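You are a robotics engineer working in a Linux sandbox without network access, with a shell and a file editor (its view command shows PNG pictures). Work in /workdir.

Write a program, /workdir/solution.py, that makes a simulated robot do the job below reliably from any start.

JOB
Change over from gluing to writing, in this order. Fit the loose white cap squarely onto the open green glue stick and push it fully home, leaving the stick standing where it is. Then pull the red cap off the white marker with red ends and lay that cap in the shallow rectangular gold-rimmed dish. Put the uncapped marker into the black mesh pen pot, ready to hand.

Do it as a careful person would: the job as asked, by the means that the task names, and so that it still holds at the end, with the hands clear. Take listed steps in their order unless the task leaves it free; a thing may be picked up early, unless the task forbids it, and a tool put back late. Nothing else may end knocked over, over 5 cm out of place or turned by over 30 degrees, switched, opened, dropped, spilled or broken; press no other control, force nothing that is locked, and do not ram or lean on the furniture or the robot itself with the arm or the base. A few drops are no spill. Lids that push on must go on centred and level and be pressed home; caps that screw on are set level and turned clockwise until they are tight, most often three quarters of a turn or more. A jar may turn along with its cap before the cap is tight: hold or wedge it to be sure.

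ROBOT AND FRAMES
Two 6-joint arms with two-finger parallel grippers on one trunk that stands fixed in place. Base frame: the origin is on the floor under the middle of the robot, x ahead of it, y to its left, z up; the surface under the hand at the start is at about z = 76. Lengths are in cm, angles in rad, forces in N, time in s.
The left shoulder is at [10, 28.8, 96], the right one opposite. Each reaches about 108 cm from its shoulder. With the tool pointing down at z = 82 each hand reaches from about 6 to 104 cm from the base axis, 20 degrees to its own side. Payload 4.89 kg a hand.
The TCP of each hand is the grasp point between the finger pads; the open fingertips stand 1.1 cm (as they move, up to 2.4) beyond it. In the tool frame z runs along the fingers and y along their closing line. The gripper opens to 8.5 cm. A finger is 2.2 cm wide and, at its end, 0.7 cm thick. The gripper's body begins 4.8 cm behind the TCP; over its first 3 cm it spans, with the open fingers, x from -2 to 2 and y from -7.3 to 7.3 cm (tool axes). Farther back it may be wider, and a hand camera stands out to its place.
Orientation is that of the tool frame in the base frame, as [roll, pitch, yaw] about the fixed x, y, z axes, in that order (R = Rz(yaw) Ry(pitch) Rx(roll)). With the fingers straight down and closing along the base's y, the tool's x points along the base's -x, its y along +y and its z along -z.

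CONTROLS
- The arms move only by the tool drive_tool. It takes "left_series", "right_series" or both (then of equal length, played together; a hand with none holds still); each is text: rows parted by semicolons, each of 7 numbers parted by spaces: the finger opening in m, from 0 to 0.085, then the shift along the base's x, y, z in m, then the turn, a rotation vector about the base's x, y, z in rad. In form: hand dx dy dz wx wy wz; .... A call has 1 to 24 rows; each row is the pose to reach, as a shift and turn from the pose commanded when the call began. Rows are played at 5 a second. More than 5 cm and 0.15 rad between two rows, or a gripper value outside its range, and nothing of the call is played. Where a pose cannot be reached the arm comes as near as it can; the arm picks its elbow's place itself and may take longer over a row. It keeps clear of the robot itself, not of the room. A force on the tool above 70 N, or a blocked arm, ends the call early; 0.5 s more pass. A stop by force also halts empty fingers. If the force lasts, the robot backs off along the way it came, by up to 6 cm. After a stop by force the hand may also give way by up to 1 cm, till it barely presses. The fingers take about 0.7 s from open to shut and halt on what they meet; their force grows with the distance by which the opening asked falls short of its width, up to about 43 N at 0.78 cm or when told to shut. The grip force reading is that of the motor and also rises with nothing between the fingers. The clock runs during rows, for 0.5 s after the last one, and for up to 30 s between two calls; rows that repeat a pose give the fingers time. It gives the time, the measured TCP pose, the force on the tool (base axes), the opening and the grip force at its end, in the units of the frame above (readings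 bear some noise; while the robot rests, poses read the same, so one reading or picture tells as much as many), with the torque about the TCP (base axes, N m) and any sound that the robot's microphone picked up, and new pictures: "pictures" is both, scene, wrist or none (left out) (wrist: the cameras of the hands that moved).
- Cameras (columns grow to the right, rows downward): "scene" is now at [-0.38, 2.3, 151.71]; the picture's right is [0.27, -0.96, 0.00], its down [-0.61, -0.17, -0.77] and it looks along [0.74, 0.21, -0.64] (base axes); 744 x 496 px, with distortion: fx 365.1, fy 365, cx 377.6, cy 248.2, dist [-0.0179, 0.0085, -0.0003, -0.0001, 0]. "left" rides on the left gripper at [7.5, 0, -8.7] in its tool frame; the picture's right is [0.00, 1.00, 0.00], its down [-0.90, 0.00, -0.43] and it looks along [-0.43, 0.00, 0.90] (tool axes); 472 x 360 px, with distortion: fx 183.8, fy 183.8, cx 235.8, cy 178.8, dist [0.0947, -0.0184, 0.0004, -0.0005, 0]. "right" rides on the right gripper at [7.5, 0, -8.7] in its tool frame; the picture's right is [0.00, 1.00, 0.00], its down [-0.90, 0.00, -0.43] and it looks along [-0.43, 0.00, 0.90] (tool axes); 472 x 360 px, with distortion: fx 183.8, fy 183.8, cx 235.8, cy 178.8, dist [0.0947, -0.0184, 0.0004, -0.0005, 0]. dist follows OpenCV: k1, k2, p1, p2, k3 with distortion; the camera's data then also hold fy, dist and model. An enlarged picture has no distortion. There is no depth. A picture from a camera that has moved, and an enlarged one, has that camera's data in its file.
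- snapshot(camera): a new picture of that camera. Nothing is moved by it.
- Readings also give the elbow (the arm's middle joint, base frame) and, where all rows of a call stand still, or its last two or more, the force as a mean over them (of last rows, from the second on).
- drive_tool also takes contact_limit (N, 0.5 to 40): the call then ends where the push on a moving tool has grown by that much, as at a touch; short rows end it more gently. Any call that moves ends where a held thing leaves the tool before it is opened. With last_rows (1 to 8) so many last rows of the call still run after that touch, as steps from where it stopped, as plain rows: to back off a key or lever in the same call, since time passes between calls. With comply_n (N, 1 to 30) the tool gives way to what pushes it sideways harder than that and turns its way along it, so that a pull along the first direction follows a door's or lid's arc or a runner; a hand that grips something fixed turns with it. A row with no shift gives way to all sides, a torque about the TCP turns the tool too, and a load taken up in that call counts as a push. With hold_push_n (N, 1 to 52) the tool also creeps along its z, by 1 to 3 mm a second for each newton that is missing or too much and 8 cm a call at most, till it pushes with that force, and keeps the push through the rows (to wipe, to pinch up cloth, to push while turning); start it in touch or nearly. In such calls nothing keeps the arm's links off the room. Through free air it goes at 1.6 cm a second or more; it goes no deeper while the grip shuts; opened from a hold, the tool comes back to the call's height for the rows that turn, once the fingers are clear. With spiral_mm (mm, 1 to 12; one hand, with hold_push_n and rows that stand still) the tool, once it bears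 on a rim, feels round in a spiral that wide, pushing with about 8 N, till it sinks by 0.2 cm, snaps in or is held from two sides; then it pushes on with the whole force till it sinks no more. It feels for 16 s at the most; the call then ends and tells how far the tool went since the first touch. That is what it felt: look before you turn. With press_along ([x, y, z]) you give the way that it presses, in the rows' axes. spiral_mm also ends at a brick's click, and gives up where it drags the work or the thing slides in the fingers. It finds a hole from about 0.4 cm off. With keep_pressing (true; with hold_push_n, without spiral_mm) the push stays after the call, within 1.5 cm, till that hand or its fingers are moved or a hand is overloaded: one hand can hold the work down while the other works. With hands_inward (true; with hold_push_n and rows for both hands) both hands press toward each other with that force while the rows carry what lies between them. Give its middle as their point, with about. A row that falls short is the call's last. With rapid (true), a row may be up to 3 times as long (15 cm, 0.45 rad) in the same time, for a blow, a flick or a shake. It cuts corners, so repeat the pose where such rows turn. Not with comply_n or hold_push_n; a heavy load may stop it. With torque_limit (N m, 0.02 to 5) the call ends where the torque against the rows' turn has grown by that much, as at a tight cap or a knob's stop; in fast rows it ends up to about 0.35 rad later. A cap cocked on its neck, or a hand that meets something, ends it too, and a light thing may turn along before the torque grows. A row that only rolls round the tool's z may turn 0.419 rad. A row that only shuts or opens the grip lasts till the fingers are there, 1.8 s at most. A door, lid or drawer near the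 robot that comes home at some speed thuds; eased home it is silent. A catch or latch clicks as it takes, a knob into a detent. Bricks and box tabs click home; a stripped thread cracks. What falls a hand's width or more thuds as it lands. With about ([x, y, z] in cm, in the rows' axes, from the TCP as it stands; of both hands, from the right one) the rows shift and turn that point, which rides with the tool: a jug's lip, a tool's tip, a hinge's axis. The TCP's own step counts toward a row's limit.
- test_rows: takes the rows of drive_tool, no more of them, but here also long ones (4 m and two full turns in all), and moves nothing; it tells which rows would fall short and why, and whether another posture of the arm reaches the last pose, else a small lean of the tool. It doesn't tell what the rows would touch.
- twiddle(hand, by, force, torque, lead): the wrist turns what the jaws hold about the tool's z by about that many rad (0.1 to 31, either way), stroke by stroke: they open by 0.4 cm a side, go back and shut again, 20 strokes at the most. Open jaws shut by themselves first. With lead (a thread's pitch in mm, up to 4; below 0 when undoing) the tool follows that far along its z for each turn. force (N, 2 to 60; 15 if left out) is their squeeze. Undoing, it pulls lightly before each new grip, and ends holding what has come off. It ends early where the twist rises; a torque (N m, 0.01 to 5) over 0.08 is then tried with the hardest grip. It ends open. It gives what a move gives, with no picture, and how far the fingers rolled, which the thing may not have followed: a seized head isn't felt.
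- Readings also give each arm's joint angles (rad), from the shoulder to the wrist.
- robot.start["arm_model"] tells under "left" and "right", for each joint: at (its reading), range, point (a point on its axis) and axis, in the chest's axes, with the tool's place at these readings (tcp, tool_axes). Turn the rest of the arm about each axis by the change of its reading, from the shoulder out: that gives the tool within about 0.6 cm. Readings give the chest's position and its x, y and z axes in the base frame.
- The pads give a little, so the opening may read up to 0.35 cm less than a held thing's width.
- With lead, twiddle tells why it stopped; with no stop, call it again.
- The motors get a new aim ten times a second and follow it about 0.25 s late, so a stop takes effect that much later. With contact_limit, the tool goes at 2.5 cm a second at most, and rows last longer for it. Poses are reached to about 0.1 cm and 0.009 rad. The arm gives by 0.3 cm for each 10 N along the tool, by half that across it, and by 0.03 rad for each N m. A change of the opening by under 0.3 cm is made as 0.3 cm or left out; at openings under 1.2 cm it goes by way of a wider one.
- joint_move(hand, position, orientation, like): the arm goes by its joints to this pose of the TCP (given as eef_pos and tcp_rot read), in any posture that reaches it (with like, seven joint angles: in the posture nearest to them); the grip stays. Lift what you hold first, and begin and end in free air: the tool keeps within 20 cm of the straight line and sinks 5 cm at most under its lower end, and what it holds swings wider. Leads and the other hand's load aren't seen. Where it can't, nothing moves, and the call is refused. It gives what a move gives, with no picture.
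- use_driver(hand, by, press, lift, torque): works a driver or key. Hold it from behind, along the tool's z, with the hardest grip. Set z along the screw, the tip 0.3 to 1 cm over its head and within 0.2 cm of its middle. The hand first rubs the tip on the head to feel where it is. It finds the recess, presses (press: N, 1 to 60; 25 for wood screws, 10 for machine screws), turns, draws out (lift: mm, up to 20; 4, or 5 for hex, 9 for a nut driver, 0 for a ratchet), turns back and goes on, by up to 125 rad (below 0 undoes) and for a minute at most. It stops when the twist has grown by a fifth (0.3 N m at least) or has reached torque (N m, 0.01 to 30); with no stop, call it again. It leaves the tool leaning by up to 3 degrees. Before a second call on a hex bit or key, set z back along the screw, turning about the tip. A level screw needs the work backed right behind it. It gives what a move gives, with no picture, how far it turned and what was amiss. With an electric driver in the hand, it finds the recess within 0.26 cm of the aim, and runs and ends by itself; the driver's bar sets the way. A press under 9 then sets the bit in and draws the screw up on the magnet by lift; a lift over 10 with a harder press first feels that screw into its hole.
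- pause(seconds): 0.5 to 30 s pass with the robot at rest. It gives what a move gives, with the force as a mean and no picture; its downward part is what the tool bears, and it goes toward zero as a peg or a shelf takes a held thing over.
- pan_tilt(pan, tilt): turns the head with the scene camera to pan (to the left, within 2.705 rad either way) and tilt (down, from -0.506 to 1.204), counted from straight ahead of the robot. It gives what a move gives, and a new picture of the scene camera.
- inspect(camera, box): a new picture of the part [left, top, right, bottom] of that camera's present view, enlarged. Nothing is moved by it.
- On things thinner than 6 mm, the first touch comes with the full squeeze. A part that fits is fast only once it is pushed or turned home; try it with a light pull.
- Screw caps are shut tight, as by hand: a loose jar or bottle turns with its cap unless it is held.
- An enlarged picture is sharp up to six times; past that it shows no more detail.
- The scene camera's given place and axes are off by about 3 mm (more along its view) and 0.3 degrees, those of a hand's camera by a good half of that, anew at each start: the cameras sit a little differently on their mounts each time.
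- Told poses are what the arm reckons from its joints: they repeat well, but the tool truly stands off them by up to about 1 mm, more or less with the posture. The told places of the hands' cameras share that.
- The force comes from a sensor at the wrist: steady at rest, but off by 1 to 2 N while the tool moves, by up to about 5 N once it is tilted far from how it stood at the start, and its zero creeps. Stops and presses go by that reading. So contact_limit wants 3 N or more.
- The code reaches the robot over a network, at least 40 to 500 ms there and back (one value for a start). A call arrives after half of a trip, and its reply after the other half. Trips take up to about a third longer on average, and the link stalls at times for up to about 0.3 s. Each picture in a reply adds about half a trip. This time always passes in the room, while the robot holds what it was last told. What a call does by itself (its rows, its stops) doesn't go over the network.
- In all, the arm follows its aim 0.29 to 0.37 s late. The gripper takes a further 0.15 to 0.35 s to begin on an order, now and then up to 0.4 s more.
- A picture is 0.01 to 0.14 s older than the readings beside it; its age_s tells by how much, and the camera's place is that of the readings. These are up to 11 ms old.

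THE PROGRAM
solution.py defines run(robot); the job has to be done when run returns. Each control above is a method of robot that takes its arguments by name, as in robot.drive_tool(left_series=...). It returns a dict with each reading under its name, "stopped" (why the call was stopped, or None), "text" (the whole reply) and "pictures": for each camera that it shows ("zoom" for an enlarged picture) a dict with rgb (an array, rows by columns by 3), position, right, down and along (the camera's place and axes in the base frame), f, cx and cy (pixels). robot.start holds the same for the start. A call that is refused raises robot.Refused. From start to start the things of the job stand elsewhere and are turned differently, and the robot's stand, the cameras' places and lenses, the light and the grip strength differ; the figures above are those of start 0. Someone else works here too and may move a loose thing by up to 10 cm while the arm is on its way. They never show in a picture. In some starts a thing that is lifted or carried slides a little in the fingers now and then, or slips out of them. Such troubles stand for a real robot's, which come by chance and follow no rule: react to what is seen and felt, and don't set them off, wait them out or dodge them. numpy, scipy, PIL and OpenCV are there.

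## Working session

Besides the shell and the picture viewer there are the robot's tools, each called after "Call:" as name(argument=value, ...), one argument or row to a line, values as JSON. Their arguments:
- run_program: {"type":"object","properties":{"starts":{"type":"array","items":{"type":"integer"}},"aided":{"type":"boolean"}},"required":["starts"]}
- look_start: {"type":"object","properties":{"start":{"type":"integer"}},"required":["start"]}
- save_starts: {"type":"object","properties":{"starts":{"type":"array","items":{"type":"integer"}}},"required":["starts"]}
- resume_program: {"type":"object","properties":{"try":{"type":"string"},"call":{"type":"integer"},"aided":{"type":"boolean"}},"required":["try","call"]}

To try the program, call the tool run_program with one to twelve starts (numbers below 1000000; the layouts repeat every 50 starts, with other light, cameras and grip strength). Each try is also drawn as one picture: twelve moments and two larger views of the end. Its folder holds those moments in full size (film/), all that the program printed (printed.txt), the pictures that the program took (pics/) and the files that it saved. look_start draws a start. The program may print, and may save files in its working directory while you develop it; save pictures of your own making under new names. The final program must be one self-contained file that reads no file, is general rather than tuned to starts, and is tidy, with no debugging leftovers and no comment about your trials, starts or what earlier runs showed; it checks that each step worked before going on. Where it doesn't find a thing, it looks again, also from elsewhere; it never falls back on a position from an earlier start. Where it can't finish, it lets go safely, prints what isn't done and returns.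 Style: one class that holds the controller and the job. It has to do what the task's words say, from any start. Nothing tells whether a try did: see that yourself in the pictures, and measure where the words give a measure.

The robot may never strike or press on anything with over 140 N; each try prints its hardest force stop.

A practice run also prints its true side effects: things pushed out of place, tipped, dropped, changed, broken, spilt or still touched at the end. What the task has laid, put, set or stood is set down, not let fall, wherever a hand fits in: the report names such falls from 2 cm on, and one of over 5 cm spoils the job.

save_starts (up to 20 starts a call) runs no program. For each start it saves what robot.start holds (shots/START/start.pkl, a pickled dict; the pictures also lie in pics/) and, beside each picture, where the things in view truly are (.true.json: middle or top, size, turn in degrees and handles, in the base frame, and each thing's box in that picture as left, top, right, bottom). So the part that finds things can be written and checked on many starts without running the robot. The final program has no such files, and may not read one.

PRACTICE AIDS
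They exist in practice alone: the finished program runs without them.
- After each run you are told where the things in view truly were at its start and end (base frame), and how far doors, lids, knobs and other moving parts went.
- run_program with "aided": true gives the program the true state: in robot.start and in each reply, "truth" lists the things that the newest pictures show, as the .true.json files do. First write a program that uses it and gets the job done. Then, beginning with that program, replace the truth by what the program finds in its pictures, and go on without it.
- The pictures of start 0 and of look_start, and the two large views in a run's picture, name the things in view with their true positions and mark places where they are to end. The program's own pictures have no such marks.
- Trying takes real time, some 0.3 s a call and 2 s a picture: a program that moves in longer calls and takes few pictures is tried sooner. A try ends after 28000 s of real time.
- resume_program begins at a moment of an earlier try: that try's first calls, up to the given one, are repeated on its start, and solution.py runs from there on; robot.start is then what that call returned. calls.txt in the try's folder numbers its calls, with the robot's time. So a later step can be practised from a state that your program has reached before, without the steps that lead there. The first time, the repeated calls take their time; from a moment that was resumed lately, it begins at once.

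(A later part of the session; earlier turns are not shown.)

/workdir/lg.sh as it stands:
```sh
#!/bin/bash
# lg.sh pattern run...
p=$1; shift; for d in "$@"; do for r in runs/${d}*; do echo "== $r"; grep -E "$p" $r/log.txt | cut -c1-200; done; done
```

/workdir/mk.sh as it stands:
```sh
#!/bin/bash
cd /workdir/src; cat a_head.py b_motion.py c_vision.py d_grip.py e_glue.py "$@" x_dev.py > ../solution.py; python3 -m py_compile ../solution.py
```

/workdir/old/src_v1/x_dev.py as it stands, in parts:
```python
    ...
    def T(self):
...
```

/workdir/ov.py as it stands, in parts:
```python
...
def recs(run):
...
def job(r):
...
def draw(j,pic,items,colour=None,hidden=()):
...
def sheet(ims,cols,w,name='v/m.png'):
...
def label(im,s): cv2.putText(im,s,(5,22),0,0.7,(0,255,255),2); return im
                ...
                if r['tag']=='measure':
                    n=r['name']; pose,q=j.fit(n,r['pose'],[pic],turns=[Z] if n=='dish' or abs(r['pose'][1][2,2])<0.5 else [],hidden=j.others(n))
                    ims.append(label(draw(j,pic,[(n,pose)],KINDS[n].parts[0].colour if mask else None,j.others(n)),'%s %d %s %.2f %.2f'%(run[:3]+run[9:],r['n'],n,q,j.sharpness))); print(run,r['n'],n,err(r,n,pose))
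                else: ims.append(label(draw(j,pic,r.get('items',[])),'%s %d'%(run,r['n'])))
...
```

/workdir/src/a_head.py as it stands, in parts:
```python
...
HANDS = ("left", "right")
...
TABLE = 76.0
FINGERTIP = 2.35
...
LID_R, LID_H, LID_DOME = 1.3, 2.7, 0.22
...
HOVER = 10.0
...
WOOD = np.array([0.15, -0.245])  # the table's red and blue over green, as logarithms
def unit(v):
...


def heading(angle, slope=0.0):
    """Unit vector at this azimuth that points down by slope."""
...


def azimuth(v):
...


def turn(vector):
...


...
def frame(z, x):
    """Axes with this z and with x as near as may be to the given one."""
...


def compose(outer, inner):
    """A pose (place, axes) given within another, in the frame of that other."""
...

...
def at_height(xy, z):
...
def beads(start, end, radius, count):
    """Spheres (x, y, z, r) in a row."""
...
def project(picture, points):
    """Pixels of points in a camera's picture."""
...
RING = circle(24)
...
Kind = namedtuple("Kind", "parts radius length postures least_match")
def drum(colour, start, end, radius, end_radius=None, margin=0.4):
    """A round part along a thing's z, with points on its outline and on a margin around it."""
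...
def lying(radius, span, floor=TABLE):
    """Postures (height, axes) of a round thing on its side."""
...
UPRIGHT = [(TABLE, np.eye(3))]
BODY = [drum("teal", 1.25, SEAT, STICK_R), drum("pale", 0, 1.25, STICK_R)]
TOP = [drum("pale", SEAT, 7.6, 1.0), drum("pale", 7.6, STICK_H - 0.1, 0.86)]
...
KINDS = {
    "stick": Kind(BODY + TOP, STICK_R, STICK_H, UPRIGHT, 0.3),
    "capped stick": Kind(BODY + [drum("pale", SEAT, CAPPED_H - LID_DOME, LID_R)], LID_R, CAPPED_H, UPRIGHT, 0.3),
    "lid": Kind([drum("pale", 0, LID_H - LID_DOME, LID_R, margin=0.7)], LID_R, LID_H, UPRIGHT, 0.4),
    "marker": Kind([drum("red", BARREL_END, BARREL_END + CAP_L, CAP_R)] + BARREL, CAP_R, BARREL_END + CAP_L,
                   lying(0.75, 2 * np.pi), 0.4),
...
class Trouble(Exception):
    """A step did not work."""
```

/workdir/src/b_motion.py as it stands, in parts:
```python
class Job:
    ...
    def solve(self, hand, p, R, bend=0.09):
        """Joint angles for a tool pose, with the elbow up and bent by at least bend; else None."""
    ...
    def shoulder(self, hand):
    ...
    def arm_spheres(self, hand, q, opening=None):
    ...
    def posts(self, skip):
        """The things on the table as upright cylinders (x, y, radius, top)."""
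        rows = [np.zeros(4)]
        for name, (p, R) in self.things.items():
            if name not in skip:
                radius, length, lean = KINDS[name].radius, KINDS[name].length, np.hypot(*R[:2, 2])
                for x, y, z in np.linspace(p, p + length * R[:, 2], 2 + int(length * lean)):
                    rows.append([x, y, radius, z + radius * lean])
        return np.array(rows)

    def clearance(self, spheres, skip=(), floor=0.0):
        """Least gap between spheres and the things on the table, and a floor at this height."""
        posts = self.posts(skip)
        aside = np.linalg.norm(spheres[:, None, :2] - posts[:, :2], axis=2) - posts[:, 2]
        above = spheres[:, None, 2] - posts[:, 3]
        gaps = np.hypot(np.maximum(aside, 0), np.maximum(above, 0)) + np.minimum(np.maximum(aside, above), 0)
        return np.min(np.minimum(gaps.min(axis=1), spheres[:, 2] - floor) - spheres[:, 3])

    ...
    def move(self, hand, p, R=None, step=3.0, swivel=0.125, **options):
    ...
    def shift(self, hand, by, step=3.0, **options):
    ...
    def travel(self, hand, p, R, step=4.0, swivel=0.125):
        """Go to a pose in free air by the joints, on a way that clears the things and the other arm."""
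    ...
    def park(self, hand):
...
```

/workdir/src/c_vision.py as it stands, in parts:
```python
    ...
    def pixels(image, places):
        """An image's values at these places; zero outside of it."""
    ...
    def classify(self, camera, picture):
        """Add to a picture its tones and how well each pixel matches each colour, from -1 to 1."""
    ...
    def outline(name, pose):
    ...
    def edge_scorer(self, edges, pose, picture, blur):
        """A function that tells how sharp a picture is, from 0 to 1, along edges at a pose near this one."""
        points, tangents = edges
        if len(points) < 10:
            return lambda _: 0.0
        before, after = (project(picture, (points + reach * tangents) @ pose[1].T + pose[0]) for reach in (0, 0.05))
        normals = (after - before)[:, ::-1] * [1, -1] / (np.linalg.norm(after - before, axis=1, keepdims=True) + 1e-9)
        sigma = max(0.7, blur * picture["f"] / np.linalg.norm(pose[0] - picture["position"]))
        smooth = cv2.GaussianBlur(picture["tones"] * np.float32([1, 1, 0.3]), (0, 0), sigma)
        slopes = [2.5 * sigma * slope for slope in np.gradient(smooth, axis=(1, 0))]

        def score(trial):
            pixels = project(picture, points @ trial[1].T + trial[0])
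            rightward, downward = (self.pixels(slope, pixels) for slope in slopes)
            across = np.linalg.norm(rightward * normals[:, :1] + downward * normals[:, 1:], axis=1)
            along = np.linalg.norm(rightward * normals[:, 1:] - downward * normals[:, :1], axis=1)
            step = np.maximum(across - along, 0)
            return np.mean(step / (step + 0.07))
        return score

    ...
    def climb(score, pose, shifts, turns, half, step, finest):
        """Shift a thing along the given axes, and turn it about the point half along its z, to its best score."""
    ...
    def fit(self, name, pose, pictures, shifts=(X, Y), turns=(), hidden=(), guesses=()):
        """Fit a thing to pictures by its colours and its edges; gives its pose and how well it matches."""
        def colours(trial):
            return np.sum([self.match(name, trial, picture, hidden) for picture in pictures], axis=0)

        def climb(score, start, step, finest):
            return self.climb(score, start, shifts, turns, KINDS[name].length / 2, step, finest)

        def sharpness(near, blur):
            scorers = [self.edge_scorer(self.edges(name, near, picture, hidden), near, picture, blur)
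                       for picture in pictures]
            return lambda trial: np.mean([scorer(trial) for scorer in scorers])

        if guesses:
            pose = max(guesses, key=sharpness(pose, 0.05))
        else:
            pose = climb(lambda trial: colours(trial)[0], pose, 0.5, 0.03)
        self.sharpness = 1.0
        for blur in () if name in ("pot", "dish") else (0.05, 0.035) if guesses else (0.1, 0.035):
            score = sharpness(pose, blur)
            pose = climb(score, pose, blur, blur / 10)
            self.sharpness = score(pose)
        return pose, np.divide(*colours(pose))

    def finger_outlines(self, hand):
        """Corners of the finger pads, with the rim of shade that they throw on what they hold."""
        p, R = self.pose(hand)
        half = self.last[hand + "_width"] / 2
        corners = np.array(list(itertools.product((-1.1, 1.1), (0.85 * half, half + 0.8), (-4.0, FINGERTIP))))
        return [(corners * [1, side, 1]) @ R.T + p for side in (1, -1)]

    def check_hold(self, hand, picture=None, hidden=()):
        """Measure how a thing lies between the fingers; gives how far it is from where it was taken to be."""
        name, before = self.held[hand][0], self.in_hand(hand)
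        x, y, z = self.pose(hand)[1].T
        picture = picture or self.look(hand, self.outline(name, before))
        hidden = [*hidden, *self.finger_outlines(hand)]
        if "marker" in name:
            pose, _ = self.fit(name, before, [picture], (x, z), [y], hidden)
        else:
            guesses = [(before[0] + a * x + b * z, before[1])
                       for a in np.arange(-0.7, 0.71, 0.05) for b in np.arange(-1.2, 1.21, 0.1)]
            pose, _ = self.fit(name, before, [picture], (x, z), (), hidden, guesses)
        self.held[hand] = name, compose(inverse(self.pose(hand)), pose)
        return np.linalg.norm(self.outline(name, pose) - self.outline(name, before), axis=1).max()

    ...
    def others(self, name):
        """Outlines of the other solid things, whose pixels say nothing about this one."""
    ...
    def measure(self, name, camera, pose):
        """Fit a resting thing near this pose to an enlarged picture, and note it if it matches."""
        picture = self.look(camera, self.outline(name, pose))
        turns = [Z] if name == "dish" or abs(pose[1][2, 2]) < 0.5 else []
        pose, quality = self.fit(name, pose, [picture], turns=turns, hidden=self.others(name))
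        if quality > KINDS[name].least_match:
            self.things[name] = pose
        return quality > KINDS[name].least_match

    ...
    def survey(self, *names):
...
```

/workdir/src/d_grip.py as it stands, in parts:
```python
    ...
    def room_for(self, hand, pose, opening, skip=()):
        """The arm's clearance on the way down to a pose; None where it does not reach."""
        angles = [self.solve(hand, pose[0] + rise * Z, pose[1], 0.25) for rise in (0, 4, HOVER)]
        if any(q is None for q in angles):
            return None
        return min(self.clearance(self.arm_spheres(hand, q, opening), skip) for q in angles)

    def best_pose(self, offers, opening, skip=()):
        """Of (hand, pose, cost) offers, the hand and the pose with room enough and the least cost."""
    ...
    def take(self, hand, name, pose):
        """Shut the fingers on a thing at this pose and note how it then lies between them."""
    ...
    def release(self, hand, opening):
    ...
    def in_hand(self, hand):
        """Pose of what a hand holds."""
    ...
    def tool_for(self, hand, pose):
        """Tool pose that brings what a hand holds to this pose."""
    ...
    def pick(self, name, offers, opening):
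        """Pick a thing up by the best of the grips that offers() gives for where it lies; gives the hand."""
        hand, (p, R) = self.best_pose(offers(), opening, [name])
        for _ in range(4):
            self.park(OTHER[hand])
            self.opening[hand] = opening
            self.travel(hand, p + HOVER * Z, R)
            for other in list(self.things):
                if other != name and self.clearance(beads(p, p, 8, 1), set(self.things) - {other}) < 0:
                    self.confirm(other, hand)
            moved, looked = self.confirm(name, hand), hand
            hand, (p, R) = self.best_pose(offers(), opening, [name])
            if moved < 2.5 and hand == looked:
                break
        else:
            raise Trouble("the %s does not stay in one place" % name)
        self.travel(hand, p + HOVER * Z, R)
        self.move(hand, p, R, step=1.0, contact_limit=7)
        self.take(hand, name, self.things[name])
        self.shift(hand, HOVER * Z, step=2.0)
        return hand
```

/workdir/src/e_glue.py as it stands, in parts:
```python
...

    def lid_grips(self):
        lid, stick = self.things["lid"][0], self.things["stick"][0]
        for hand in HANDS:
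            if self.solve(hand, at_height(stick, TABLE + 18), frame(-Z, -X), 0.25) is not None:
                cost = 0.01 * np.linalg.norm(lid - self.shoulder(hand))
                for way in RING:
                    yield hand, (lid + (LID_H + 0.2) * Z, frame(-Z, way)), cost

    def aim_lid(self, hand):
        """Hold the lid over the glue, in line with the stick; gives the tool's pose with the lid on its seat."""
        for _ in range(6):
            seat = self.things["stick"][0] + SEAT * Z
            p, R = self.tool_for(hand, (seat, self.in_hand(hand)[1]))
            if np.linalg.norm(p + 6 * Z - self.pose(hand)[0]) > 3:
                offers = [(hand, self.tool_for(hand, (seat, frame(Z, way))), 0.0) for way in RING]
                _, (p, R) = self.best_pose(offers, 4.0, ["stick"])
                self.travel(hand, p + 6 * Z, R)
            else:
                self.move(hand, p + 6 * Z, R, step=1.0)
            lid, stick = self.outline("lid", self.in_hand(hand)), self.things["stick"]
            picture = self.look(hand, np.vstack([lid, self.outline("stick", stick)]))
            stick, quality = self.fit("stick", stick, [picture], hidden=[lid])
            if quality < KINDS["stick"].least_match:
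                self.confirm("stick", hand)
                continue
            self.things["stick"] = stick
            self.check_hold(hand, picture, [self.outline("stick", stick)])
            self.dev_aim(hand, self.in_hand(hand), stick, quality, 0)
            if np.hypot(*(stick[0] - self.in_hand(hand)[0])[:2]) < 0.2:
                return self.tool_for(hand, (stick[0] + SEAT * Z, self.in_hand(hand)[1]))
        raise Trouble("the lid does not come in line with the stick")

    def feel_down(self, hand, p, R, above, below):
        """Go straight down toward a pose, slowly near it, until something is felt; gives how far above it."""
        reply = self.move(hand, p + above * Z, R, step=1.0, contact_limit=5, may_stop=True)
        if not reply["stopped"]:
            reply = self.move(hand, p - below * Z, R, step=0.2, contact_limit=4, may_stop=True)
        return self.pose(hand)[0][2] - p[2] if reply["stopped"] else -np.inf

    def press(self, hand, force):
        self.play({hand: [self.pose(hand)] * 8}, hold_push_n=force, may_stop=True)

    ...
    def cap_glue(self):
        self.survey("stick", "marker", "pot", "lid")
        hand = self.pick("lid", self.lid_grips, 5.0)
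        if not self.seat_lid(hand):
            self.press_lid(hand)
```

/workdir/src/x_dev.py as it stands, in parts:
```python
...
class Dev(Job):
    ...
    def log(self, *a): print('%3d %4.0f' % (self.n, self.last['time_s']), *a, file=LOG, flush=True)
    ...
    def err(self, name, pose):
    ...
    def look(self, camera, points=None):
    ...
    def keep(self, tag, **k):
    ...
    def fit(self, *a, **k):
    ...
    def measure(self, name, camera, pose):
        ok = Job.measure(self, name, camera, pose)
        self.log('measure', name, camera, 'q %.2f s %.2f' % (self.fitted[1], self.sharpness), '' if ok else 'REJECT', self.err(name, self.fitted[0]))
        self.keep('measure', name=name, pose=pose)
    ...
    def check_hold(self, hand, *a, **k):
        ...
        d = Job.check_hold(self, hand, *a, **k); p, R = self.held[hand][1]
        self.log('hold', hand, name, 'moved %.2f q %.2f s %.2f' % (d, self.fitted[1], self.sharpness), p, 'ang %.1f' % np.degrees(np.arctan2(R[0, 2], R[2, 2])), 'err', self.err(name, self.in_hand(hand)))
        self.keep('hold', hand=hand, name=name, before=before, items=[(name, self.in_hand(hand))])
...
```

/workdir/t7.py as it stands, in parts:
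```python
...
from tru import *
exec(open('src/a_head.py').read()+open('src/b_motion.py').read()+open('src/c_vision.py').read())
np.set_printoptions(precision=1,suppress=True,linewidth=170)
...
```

```bash
cd /workdir; ./lg.sh . 025 | grep -v scene
```

```text
== runs/025_start3
 13   21 measure lid left q 0.98 s 0.65  [ 0.03 -0.11  0.05] tilt 0
 16   31 take left lid w 2.6 F 20.5 [ 0.06 -0.09 -0.05] tilt 1
 19   35 hold left lid moved 0.03 q 0.96 s 0.51 [-0.07  0.    2.93] ang -180.0 err [ 0.03 -0.04 -0.02] tilt 0
 19   35 aim 0.87 0.00 lid [ 0.03 -0.04 -0.02] tilt 0 stick [ 0.05 -0.05  0.05] tilt 0 off [  0.72  -0.22 -12.53]
 21   38 hold left lid moved 0.05 q 0.96 s 0.55 [-0.02  0.    2.94] ang -180.0 err [ 0.01 -0.04 -0.  ] tilt 0
 21   38 aim 0.85 0.00 lid [ 0.01 -0.04 -0.  ] tilt 0 stick [-0.   -0.07  0.05] tilt 0 off [ -0.01  -0.03 -12.65]
 23   44     stopped in row 7 (left hand): the force on the tool changed by as much as was asked; the c
 23   44 touch 1.52 [-0.1, -0.4, 1.8]
 26   48 hold left lid moved 0.02 q 0.97 s 0.54 [-0.02  0.    2.93] ang -180.0 err [ 0.07 -0.03 -0.08] tilt 0
 26   48 aim 0.87 0.00 lid [ 0.07 -0.03 -0.08] tilt 0 stick [ 0.02 -0.07  0.05] tilt 0 off [  0.05  -0.05 -12.57]
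 28   54     stopped in row 8 (left hand): the force on the tool changed by as much as was asked; the c
 28   54 touch 1.48 [-0.1, -0.3, 1.4]
 31   58 hold left lid moved 0.03 q 0.97 s 0.55 [-0.06  0.    2.92] ang -180.0 err [ 0.05 -0.05 -0.04] tilt 0
 31   58 aim 0.87 0.00 lid [ 0.05 -0.05 -0.04] tilt 0 stick [ 0.03 -0.08  0.05] tilt 0 off [ -0.02  -0.04 -12.61]
 33   66     stopped in row 15 (left hand): the force on the tool changed by as much as was asked; the 
 33   66 touch 0.09 [0.1, -0.3, 1.7]
 34   68      heard: snap
 34   68 pushed -0.17 [-1.5, -1.2, 23.9] [57.0, 37.8, 84.0] [57.0, 37.8, 80.1]
 37   73 measure capped stick left q 0.94 s 0.55  [-0.01 -0.06  0.05] tilt 0
 37   73 cpu 3
== runs/025_start9
 13   20 measure stick left q 0.78 s 0.59  [-0.07  0.14  0.05] tilt 0
 14   20 measure lid left q 0.97 s 0.65  [-0.06  0.11  0.05] tilt 0
 17   30 take left lid w 2.65 F 20.6 [-0.05  0.12 -0.05] tilt 0
 18   33     stopped in row 7 (left hand): the held thing left the tool; the commanded pose is now the 
 18   33 cpu 2
```

```bash
cd /workdir; ls runs/025_start9/film | tr '\n' ' '; cat runs/025_start9/calls.txt | tail -4
```

```text
00_0s.png 01_8s.png 02_9s.png 03_9s.png 04_10s.png 05_11s.png 06_13s.png 07_14s.png 08_20s.png 09_20s.png 10_28s.png 11_33s.png 15 22.8 s drive_tool
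16 27.9 s drive_tool
17 30.4 s drive_tool
18 32.8 s drive_tool
```

View /workdir/runs/025_start9/film.png

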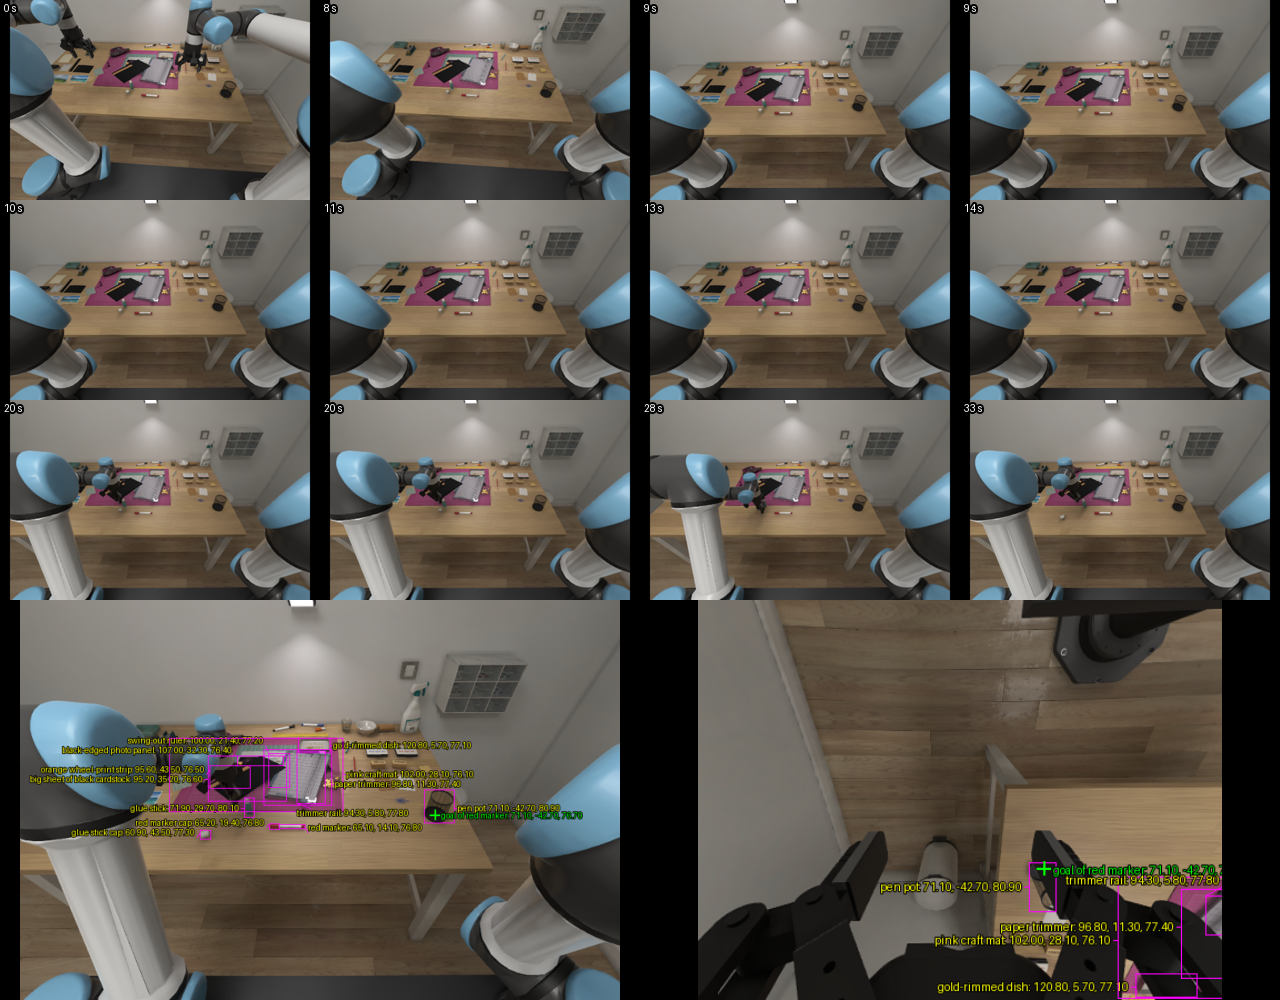

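```bash
cd /workdir; python3 - <<'EOF'
s=open('src/d_grip.py').read()
s=s.replace('''        return min(self.clearance(self.arm_spheres(hand, q, opening), skip) for q in angles)
''','''        spheres = np.vstack([self.arm_spheres(hand, q, opening) for q in angles])
        return min(self.clearance(spheres, skip), self.clearance(spheres[spheres[:, 3] > 1.5], skip, TABLE + 0.7))
''')
s=s.replace('''        self.move(hand, p, R, step=1.0, contact_limit=7)
        self.take(hand, name, self.things[name])
        self.shift(hand, HOVER * Z, step=2.0)
        return hand
''','''        if self.move(hand, p, R, step=1.0, contact_limit=6, may_stop=True)["stopped"]:
            if self.pose(hand)[0][2] > p[2] + 0.9:
                raise Trouble("the fingers met something on the way to the %s" % name)
            self.shift(hand, 0.35 * Z)
        self.take(hand, name, self.things[name])
        self.shift(hand, HOVER * Z, step=2.0)
        return hand

    def feel_down(self, hand, p, R, above, below):
        """Go straight down toward a pose, slowly near it, until something is felt; gives how far above it."""
        reply = self.move(hand, p + above * Z, R, step=1.0, contact_limit=5, may_stop=True)
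        if not reply["stopped"]:
            reply = self.move(hand, p - below * Z, R, step=0.2, contact_limit=4, may_stop=True)
        return self.pose(hand)[0][2] - p[2] if reply["stopped"] else -np.inf

    def bare_spots(self):
        """Places that both arms reach where the head's camera saw nothing but the table's wood."""
        tones = self.classify("scene", self.head)["tones"]
        for x, y in itertools.product(range(50, 70, 4), range(-24, 40, 8)):
            around = self.pixels(tones, project(self.head, [x, y, TABLE] + np.vstack([3 * RING, 6 * RING])))
            if np.mean((np.hypot(*(around[:, :2] - WOOD).T) < 0.12) & (np.abs(around[:, 2]) < 0.35)) > 0.9:
                yield np.array([x, y, TABLE])

    def set_down(self, hand, axes):
        """Put what a hand holds on a free spot of the table, with these axes but for a turn about the vertical."""
        name, here = self.held[hand][0], self.in_hand(hand)[0]
        kind, offers = KINDS[name], []
        middle = kind.length / 2 if abs(axes[2, 2]) > 0.5 else kind.postures[-1][0] - TABLE
        for spot, way in itertools.product(self.bare_spots(), RING[::2]):
            R = turn(azimuth(way) * Z) @ axes
            crowding = max(0, 6 + kind.length / 2 - self.clearance(beads(spot, spot, 0, 1)))
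            offers.append((hand, self.tool_for(hand, (spot + middle * Z - kind.length / 2 * R[:, 2], R)),
                           0.2 * crowding + 0.02 * np.linalg.norm(spot - here) + 0.02 * abs(spot[1])))
        opening = 2 * kind.radius + 1.6
        _, (p, R) = self.best_pose(offers, opening)
        self.travel(hand, p + 7 * Z, R)
        self.feel_down(hand, p, R, 1.2, 0.8)
        self.things[name] = self.in_hand(hand)
        self.release(hand, opening)
        self.shift(hand, HOVER * Z, step=2.0)
''')
open('src/d_grip.py','w').write(s)

s=open('src/e_glue.py').read()
a=s.index('    def feel_down'); b=s.index('    def press(self')
s=s[:a]+s[b:]
a=s.index('    def lid_grips'); b=s.index('    def aim_lid')
s=s[:a]+'''    def lid_grips(self):
        """Grips from above on a lid with its mouth down; else leaning ones, to give it a quarter turn."""
        foot, axes = self.things["lid"]
        for hand in HANDS:
            cost = 0.01 * np.linalg.norm(foot - self.shoulder(hand))
            if axes[2, 2] > 0.5:
                over_stick = self.solve(hand, self.things["stick"][0] + 18 * Z, frame(-Z, -X), 0.25)
                for way in RING:
                    yield hand, (foot + (LID_H + 0.2) * Z, frame(-Z, way)), cost + 5 * (over_stick is None)
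                continue
            for back in RING if axes[2, 2] < -0.5 else [axes[:, 2]]:
                for lean, side, extra in ((0.93, Z, 0.0), (0.64, -Z, 0.8)):
                    z = -np.sin(lean) * back - np.cos(lean) * Z
                    yield hand, (foot + LID_H / 2 * axes[:, 2] + (0.5 - FINGERTIP) * z, frame(z, side)), cost + extra

    def pick_lid(self):
        """Pick the lid up with its mouth down, righting it first if need be; gives the hand."""
        for _ in range(6):
            hand = self.pick("lid", self.lid_grips, 5.0)
            axes, z = self.in_hand(hand)[1], self.pose(hand)[1][:, 2]
            if axes[2, 2] < 0.5:
                self.set_down(hand, turn(np.pi / 2 * unit(np.cross(Z, z))) @ axes)
            elif self.solve(hand, self.things["stick"][0] + 18 * Z, frame(-Z, -X), 0.25) is None:
                self.set_down(hand, axes)
            else:
                return hand
        raise Trouble("the lid cannot be stood on its mouth")

'''+s[b:]
s=s.replace('''        hand = self.pick("lid", self.lid_grips, 5.0)
        if not self.seat_lid''','''        hand = self.pick_lid()
        if not self.seat_lid''')
open('src/e_glue.py','w').write(s)
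s=open('src/b_motion.py').read()
s=s.replace("def clearance(self, spheres, skip=(), floor=0.0):","def clearance(self, spheres, skip=(), floor=-100.0):")
s=s.replace("rows = [np.zeros(4)]","rows = [[0, 0, 0, 0]]")
open('src/b_motion.py','w').write(s)
EOF
cat > src/t_tip.py <<'EOF'
    def run(self):
        self.survey("stick", "marker", "pot", "lid")
        real = np.eye(3)
        for k in range(4):
            foot, axes = self.things['lid']
            if axes[2, 2] > 0.5:
                self.things['lid'] = foot + LID_H * Z, frame(-Z, X)
            hand = self.pick("lid", self.lid_grips, 5.0)
            axes, z = self.in_hand(hand)[1], self.pose(hand)[1][:, 2]
            self.set_down(hand, turn(np.pi / 2 * unit(np.cross(Z, z))) @ axes)
            pose = self.things['lid']; self.log('set', pose[0], pose[1][:, 2])
            self.park(hand)
            self.look('scene', self.outline('lid', pose)); self.keep('lidview', pose=pose, name='lid'); self.log('truth', self.T.get('glue stick cap'))
            for a in (0.3, 2.0, 4.0):
                mid = pose[0] + 1.35 * pose[1][:, 2]
                try: self.opening[hand] = 5; self.travel(hand, mid + 12 * Z, frame(-Z, heading(a)))
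                except Trouble: continue
                self.look(hand, self.outline('lid', pose)); self.keep('lidview', pose=pose, name='lid')
EOF
./mk.sh t_tip.py
```

```text
(no output)
```

Call:
run_program(
  starts=[5],
  aided=true,
)

```text
start 5: the program crashed; ended at 157 s after 64 calls; force stops 0; side effects: none; picture: runs/026_start5/film.png
truly, at the start (base frame, cm): glue stick middle [45.3, 34.3, 80.1], turned -155.0 degrees; red marker middle [60.1, 14.1, 76.8], turned 0.0 degrees; gold-rimmed dish middle [118.9, 4.0, 77.1], turned 91.0 degrees; pen pot middle [56.5, -22.0, 80.9], turned -151.0 degrees; glue stick cap middle [62.0, 32.0, 77.3], turned -90.0 degrees
truly, at the end (base frame, cm): glue stick middle [45.3, 34.3, 80.1], turned -155.0 degrees; red marker middle [60.1, 14.1, 76.8], turned 0.0 degrees; gold-rimmed dish middle [118.9, 4.0, 77.1], turned 91.0 degrees; pen pot middle [56.5, -22.0, 80.9], turned -151.0 degrees; glue stick cap middle [54.5, 2.1, 77.3], turned 170.0 degrees; red marker cap middle [60.2, 19.4, 76.8], turned 0.0 degrees; gold button middle [82.8, -3.9, 76.8], turned -56.0 degrees; gold button middle [83.5, 0.1, 76.8], turned -90.0 degrees; gold button middle [83.6, -2.0, 77.4], turned 97.0 degrees; gold button middle [83.9, -1.0, 77.1], turned 46.0 degrees; gold button middle [86.2, -1.5, 77.1], turned 80.0 degrees; clear charm box middle [86.5, -2.9, 77.6], turned -102.0 degrees; gold button middle [87.0, -0.7, 76.8], turned -5.0 degrees; gold button middle [88.6, -5.2, 76.8], turned 29.0 degrees; trimmer rail middle [89.3, 5.8, 77.8], turned to -0.0 degrees (shut 0.0, open 100.0); paper trimmer middle [91.8, 11.3, 77.4], turned -102.0 degrees
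truly, parts that move: swing-out ruler turns from 0 (shut) to 90 (open) degrees: 0 at the start, 0 to 0 on the way, 0 at the end; trimmer rail turns from 0 (shut) to 100 (open) degrees: -0 at the start, -0 to -0 on the way, -0 at the end
Traceback (most recent call last):
  File "solution.py", line 956, in run
    try: j.run()
         ~~~~~^^
  File "solution.py", line 897, in run
    self.set_down(hand, turn(np.pi / 2 * unit(np.cross(Z, z))) @ axes)
    ~~~~~~~~~~~~~^^^^^^^^^^^^^^^^^^^^^^^^^^^^^^^^^^^^^^^^^^^^^^^^^^^^^
  File "solution.py", line 786, in set_down
    self.travel(hand, p + 7 * Z, R)
    ~~~~~~~~~~~^^^^^^^^^^^^^^^^^^^^
  File "solution.py", line 387, in travel
    self.play({hand: path[:-1] + [(p, R)]})
    ~~~~~~~~~^^^^^^^^^^^^^^^^^^^^^^^^^^^^^^
  File "solution.py", line 317, in play
    raise Trouble(reply["stopped"])
<run_path>.Trouble: stopped in row 22 (left hand): the held thing left the tool; the commanded pose is now the measured one
```

```bash
cd /workdir; ./lg.sh . 026 | grep -v scene
```

```text
== runs/026_start5
 13   17 measure lid left q 0.95 s 0.68  [-0.   -0.1   0.05] tilt 0
 16   25 take left lid w 2.56 F 40.7 [-0.01 -0.1  -0.05] tilt 0
 19   36     stopped in row 8 (left hand): the force on the tool changed by as much as was asked; the c
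 21   40 set [54.03  1.37 77.43] [ 0.02 -1.    0.  ]
 23   45 truth None
 33   73 measure lid right q 0.49 s 0.58  [-0.02 -0.44  0.13] tilt 89
 36   81 take right lid w 2.64 F 40.2 [-0.02 -0.44  0.03] tilt 90
 40   94     stopped in row 7 (right hand): the force on the tool changed by as much as was asked; the 
 42   98 set [54.    0.02 76.43] [0. 0. 1.]
 45  104 truth None
 59  141 measure lid left q 0.84 s 0.67  [-0.05 -0.16  0.48] tilt 180
 62  149 take left lid w 2.53 F 41.1 [-0.05 -0.16  0.38] tilt 180
 64  157     stopped in row 22 (left hand): the held thing left the tool; the commanded pose is now the
 64  157 cpu 5
```

```bash
cd /workdir; cat > t13.py <<'EOF'
from ov import *
ims=[]
for r in recs('026_start5'):
    if r.get('name')=='lid' and r['n']>20:
        j,pic=job(r); u=project(pic,r['pose'][0]+1.35*r['pose'][1][:,2])[0].astype(int); a=int(pic['f']*3/np.linalg.norm(pic['position']-r['pose'][0]))
        im=draw(j,pic,[])[max(0,u[1]-a):u[1]+a,max(0,u[0]-a):u[0]+a]; ims.append(label(cv2.resize(im,(300,300),interpolation=cv2.INTER_CUBIC),'%d %s'%(r['n'],r['cam'])))
        print(r['n'],r['T'].get('glue stick cap',{}).get('centre'),r['T'].get('glue stick cap',{}).get('tilt'),r['T'].get('glue stick cap',{}).get('yaw'))
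sheet(ims,5,290)
EOF
python3 t13.py
```

```text
23 None None None
26 [53.6, 0.2, 77.3] 89 -176.0
28 [53.6, 0.2, 77.3] 89 -176.0
30 [53.6, 0.2, 77.3] 89 -176.0
33 [53.6, 0.2, 77.3] 89 -176.0
45 None None None
48 [54.0, 0.0, 77.3] 180 132.0
52 [54.0, 0.0, 77.3] 180 132.0
55 [54.0, 0.0, 77.3] 180 132.0
59 [54.0, 0.0, 77.3] 180 132.0
```

View /workdir/v/m.png

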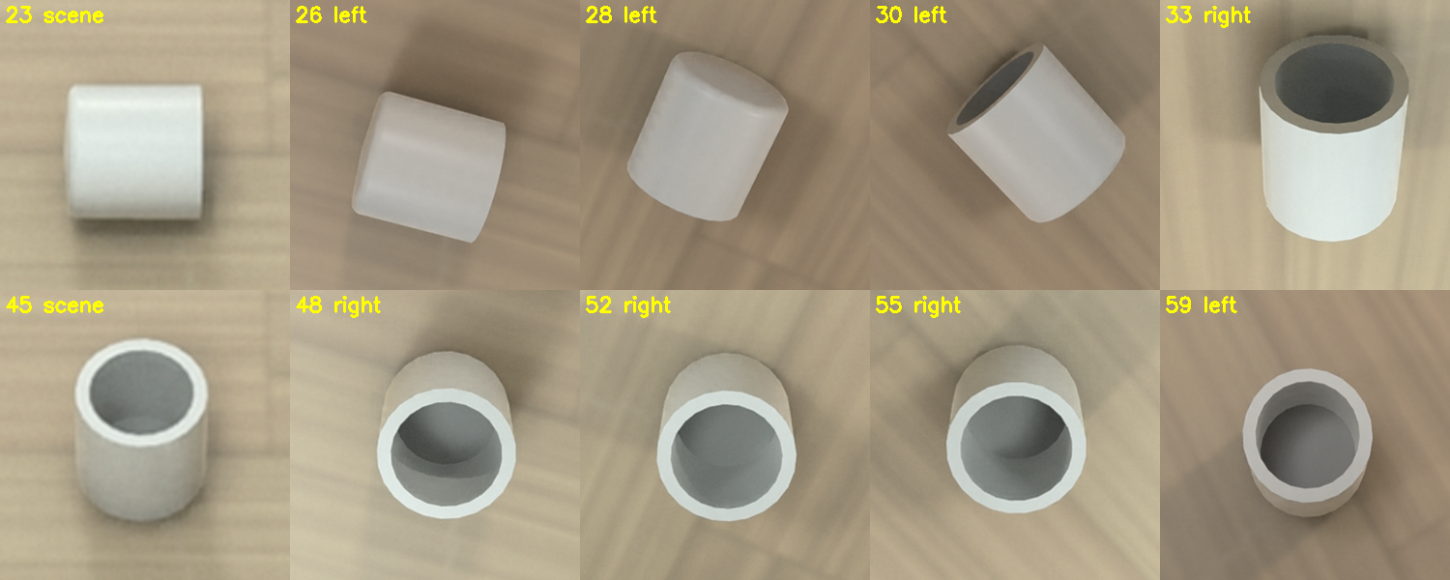

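```bash
cd /workdir; python3 - <<'EOF'
s=open('src/a_head.py').read()
s=s.replace('''"lid": Kind([drum("pale", 0, LID_H - LID_DOME, LID_R, margin=0.7)], LID_R, LID_H, UPRIGHT, 0.4),''','''"lid": Kind([drum("pale", 0, LID_H - LID_DOME, LID_R, margin=0.7), drum("grey", -0.01, 0, 1.0, margin=0)],
                LID_R, LID_H, UPRIGHT, 0.5),''')
s=s.replace('''BODY = [''','''LID_POSTURES = UPRIGHT + [(TABLE + LID_H, frame(-Z, X))] + lying(LID_R, 2 * np.pi)[::2]
BODY = [''',1)
open('src/a_head.py','w').write(s)
s=open('src/c_vision.py').read()
s=s.replace('"""A function that tells how sharp a picture is, from 0 to 1, along edges at a pose near this one."""','"""A function that tells how much evidence a picture gives for these edges at a pose near this one."""')
s=s.replace("return np.mean(step / (step + 0.07))","return np.sum(step / (step + 0.07) - 0.2)")
s=s.replace("""gives its pose and how well it matches.\"\"\"""","""gives its pose and the two scores.\"\"\"""")
s=s.replace("        def sharpness(near, blur):","        def evidence(near, blur):").replace("key=sharpness(pose, 0.05)","key=evidence(pose, 0.05)")
s=s.replace("return lambda trial: np.mean([scorer(trial) for scorer in scorers])","return lambda trial: sum(scorer(trial) for scorer in scorers)")
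a=s.index("        self.sharpness = 1.0"); b=s.index("    def finger_outlines")
s=s[:a]+'''        if name in ("pot", "dish"):
            return pose, np.divide(*colours(pose)), 0.0
        for blur in (0.05 if guesses else 0.1, 0.035):
            score = evidence(pose, blur)
            pose = climb(score, pose, blur, blur / 10)
        return pose, np.divide(*colours(pose)), score(pose)

'''+s[b:]
s=s.replace("pose, _ = self.fit(name, before, [picture], (x, z), [y], hidden)","pose = self.fit(name, before, [picture], (x, z), [y], hidden)[0]").replace("pose, _ = self.fit(name, before, [picture], (x, z), (), hidden, guesses)","pose = self.fit(name, before, [picture], (x, z), (), hidden, guesses)[0]")
a=s.index('        picture = self.look(camera, self.outline(name, pose))'); b=s.index('        if quality > KINDS[name].least_match:')
s=s[:a]+'''        picture, starts = self.look(camera, self.outline(name, pose)), [pose]
        if name == "lid":
            starts = [(at_height(pose[0] + LID_H / 2 * (pose[1] - R)[:, 2], height), R) for height, R in LID_POSTURES]
        fits = [self.fit(name, (p, R), [picture], (X, Y), [Z] if name == "dish" or abs(R[2, 2]) < 0.5 else [],
                         self.others(name)) for p, R in starts]
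        pose, quality, _ = max(fits, key=lambda fit: fit[2])
        self.fitted = pose, quality, _
'''+s[b:]
open('src/c_vision.py','w').write(s)
s=open('src/e_glue.py').read()
s=s.replace("stick, quality = self.fit(","stick, quality, _ = self.fit(")
open('src/e_glue.py','w').write(s)
s=open('src/d_grip.py').read()
s=s.replace("else kind.postures[-1][0] - TABLE","else kind.radius").replace('''        self.feel_down(hand, p, R, 1.2, 0.8)
        self.things[name] = self.in_hand(hand)
''','''        self.feel_down(hand, p, R, 1.2, 0.8)
        self.things[name] = compose((p, R), self.held[hand][1])
''')
open('src/d_grip.py','w').write(s)
s=open('src/x_dev.py').read()
s=s.replace("'q %.2f s %.2f' % (self.fitted[1], self.sharpness)","'q %.2f s %.0f' % self.fitted[1:], 'z', self.fitted[0][1][:, 2]").replace("q %.2f s %.2f' % (d, self.fitted[1], self.sharpness)","q %.2f s %.0f' % (d, *self.fitted[1:])")
open('src/x_dev.py','w').write(s)
s=open('ov.py').read()
s=s.replace("n=r['name']; pose,q=j.fit(n,r['pose'],[pic],turns=[Z] if n=='dish' or abs(r['pose'][1][2,2])<0.5 else [],hidden=j.others(n))","n=r['name']; j.look=lambda *a: pic; j.measure(n,r['cam'],r['pose']); pose,q,sh=j.fitted").replace("n,q,j.sharpness","n,q,sh")
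open('ov.py','w').write(s)
EOF
cat > t14.py <<'EOF'
from ov import *
import time
for run in ('026_start5','025_start9','025_start3','023_start9'):
  for r in recs(run):
    if r.get('name')=='lid' and r['tag']!='hold':
        j,pic=job(r); j.look=lambda *a: pic; F=[]; f0=j.fit
        j.fit=lambda *a: (F.append(f0(*a)),F[-1])[1]
        t=time.time(); j.measure('lid',r['cam'],r['pose']); pose,q,e=j.fitted
        alt=max(f[2] for f in F if f[0][1][:,2]@pose[1][:,2]<0.9)
        print(run[9:],r['n'],r['cam'],pose[1][:,2],'q%.2f e%.0f alt %.0f'%(q,e,alt),err(r,'lid',pose),'t%.1f'%(time.time()-t))
EOF
python3 t14.py
```

```text
5 11 scene [0. 0. 1.] q0.97 e32 alt 28 None t1.3
5 13 left [0. 0. 1.] q0.97 e43 alt 24 [-0.01 -0.07  0.05] t1.5
5 23 scene [ 0. -1.  0.] q0.81 e35 alt 27 None t1.1
5 26 left [ 0.02 -1.    0.  ] q0.91 e44 alt 29 [-0.07 -0.28  0.  ] t1.3
5 28 left [ 0.02 -1.    0.  ] q0.96 e40 alt 34 [ 0.04 -0.29  0.  ] t1.2
5 30 left [-0.02  1.    0.  ] q0.93 e82 alt 36 [-0.    0.02  0.  ] t1.7
5 33 right [-0.02  1.    0.  ] q0.79 e86 alt 39 [-0.03 -0.11  0.  ] t1.4
5 45 scene [ 0.  0. -1.] q0.94 e74 alt 29 None t1.3
5 48 right [ 0.  0. -1.] q0.94 e89 alt 40 [ 0.02 -0.18  0.05] t1.3
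5 52 right [ 0.  0. -1.] q0.95 e90 alt 43 [ 0.06 -0.07  0.05] t1.4
5 55 right [ 0.  0. -1.] q0.86 e90 alt 42 [-0.04 -0.04  0.05] t1.4
5 59 left [ 0.  0. -1.] q0.90 e91 alt 46 [-0.02 -0.12  0.05] t1.2
9 11 scene [0. 0. 1.] q0.95 e34 alt 26 None t1.1
9 14 left [0. 0. 1.] q0.97 e41 alt 23 [-0.06  0.11  0.05] t1.3
3 11 scene [0. 0. 1.] q0.97 e35 alt 33 None t1.1
3 13 left [0. 0. 1.] q0.98 e42 alt 23 [ 0.03 -0.11  0.05] t1.5
9 11 scene [ 0.52 -0.86  0.  ] q-0.17 e19 alt 16 None t1.0
9 12 scene [0.39 0.92 0.  ] q-0.03 e20 alt 16 None t1.1
9 13 scene [-0.98  0.19  0.  ] q-0.03 e2 alt 1 None t1.0
```

```bash
cd /workdir; python3 - <<'EOF'
s=open('src/c_vision.py').read()
s=s.replace('''        pose, quality, _ = max(fits, key=lambda fit: fit[2])
''','''        # A lid counts as showing its mouth only where the bore's edge is plain to see.
        shows_foot = [(picture["position"] - p) @ R[:, 2] < 0 for (p, R), _, _ in fits]
        pose, quality, _ = fits[np.argmax([fit[2] - 22 * foot for fit, foot in zip(fits, shows_foot)])]
''')
open('src/c_vision.py','w').write(s)
EOF
python3 t14.py | head -16
```

```text
5 11 scene [0. 0. 1.] q0.97 e32 alt 28 None t1.2
5 13 left [0. 0. 1.] q0.97 e43 alt 24 [-0.01 -0.07  0.05] t1.5
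5 23 scene [ 0. -1.  0.] q0.81 e35 alt 27 None t1.1
5 26 left [-0.02  1.    0.  ] q0.91 e29 alt 44 [-0.07 -0.09  0.  ] t1.2
5 28 left [-0.01  1.    0.  ] q0.97 e31 alt 40 [ 0.04 -0.09  0.  ] t1.2
5 30 left [-0.02  1.    0.  ] q0.93 e82 alt 36 [-0.    0.02  0.  ] t1.3
5 33 right [-0.02  1.    0.  ] q0.79 e86 alt 39 [-0.03 -0.11  0.  ] t1.3
5 45 scene [ 0.  0. -1.] q0.94 e74 alt 29 None t1.3
5 48 right [ 0.  0. -1.] q0.94 e89 alt 40 [ 0.02 -0.18  0.05] t1.4
5 52 right [ 0.  0. -1.] q0.95 e90 alt 43 [ 0.06 -0.07  0.05] t1.5
5 55 right [ 0.  0. -1.] q0.86 e90 alt 42 [-0.04 -0.04  0.05] t1.3
5 59 left [ 0.  0. -1.] q0.90 e91 alt 46 [-0.02 -0.12  0.05] t1.2
9 11 scene [0. 0. 1.] q0.95 e34 alt 26 None t1.1
9 14 left [0. 0. 1.] q0.97 e41 alt 23 [-0.06  0.11  0.05] t1.4
3 11 scene [0. 0. 1.] q0.97 e35 alt 33 None t1.1
3 13 left [0. 0. 1.] q0.98 e42 alt 23 [ 0.03 -0.11  0.05] t1.4
```

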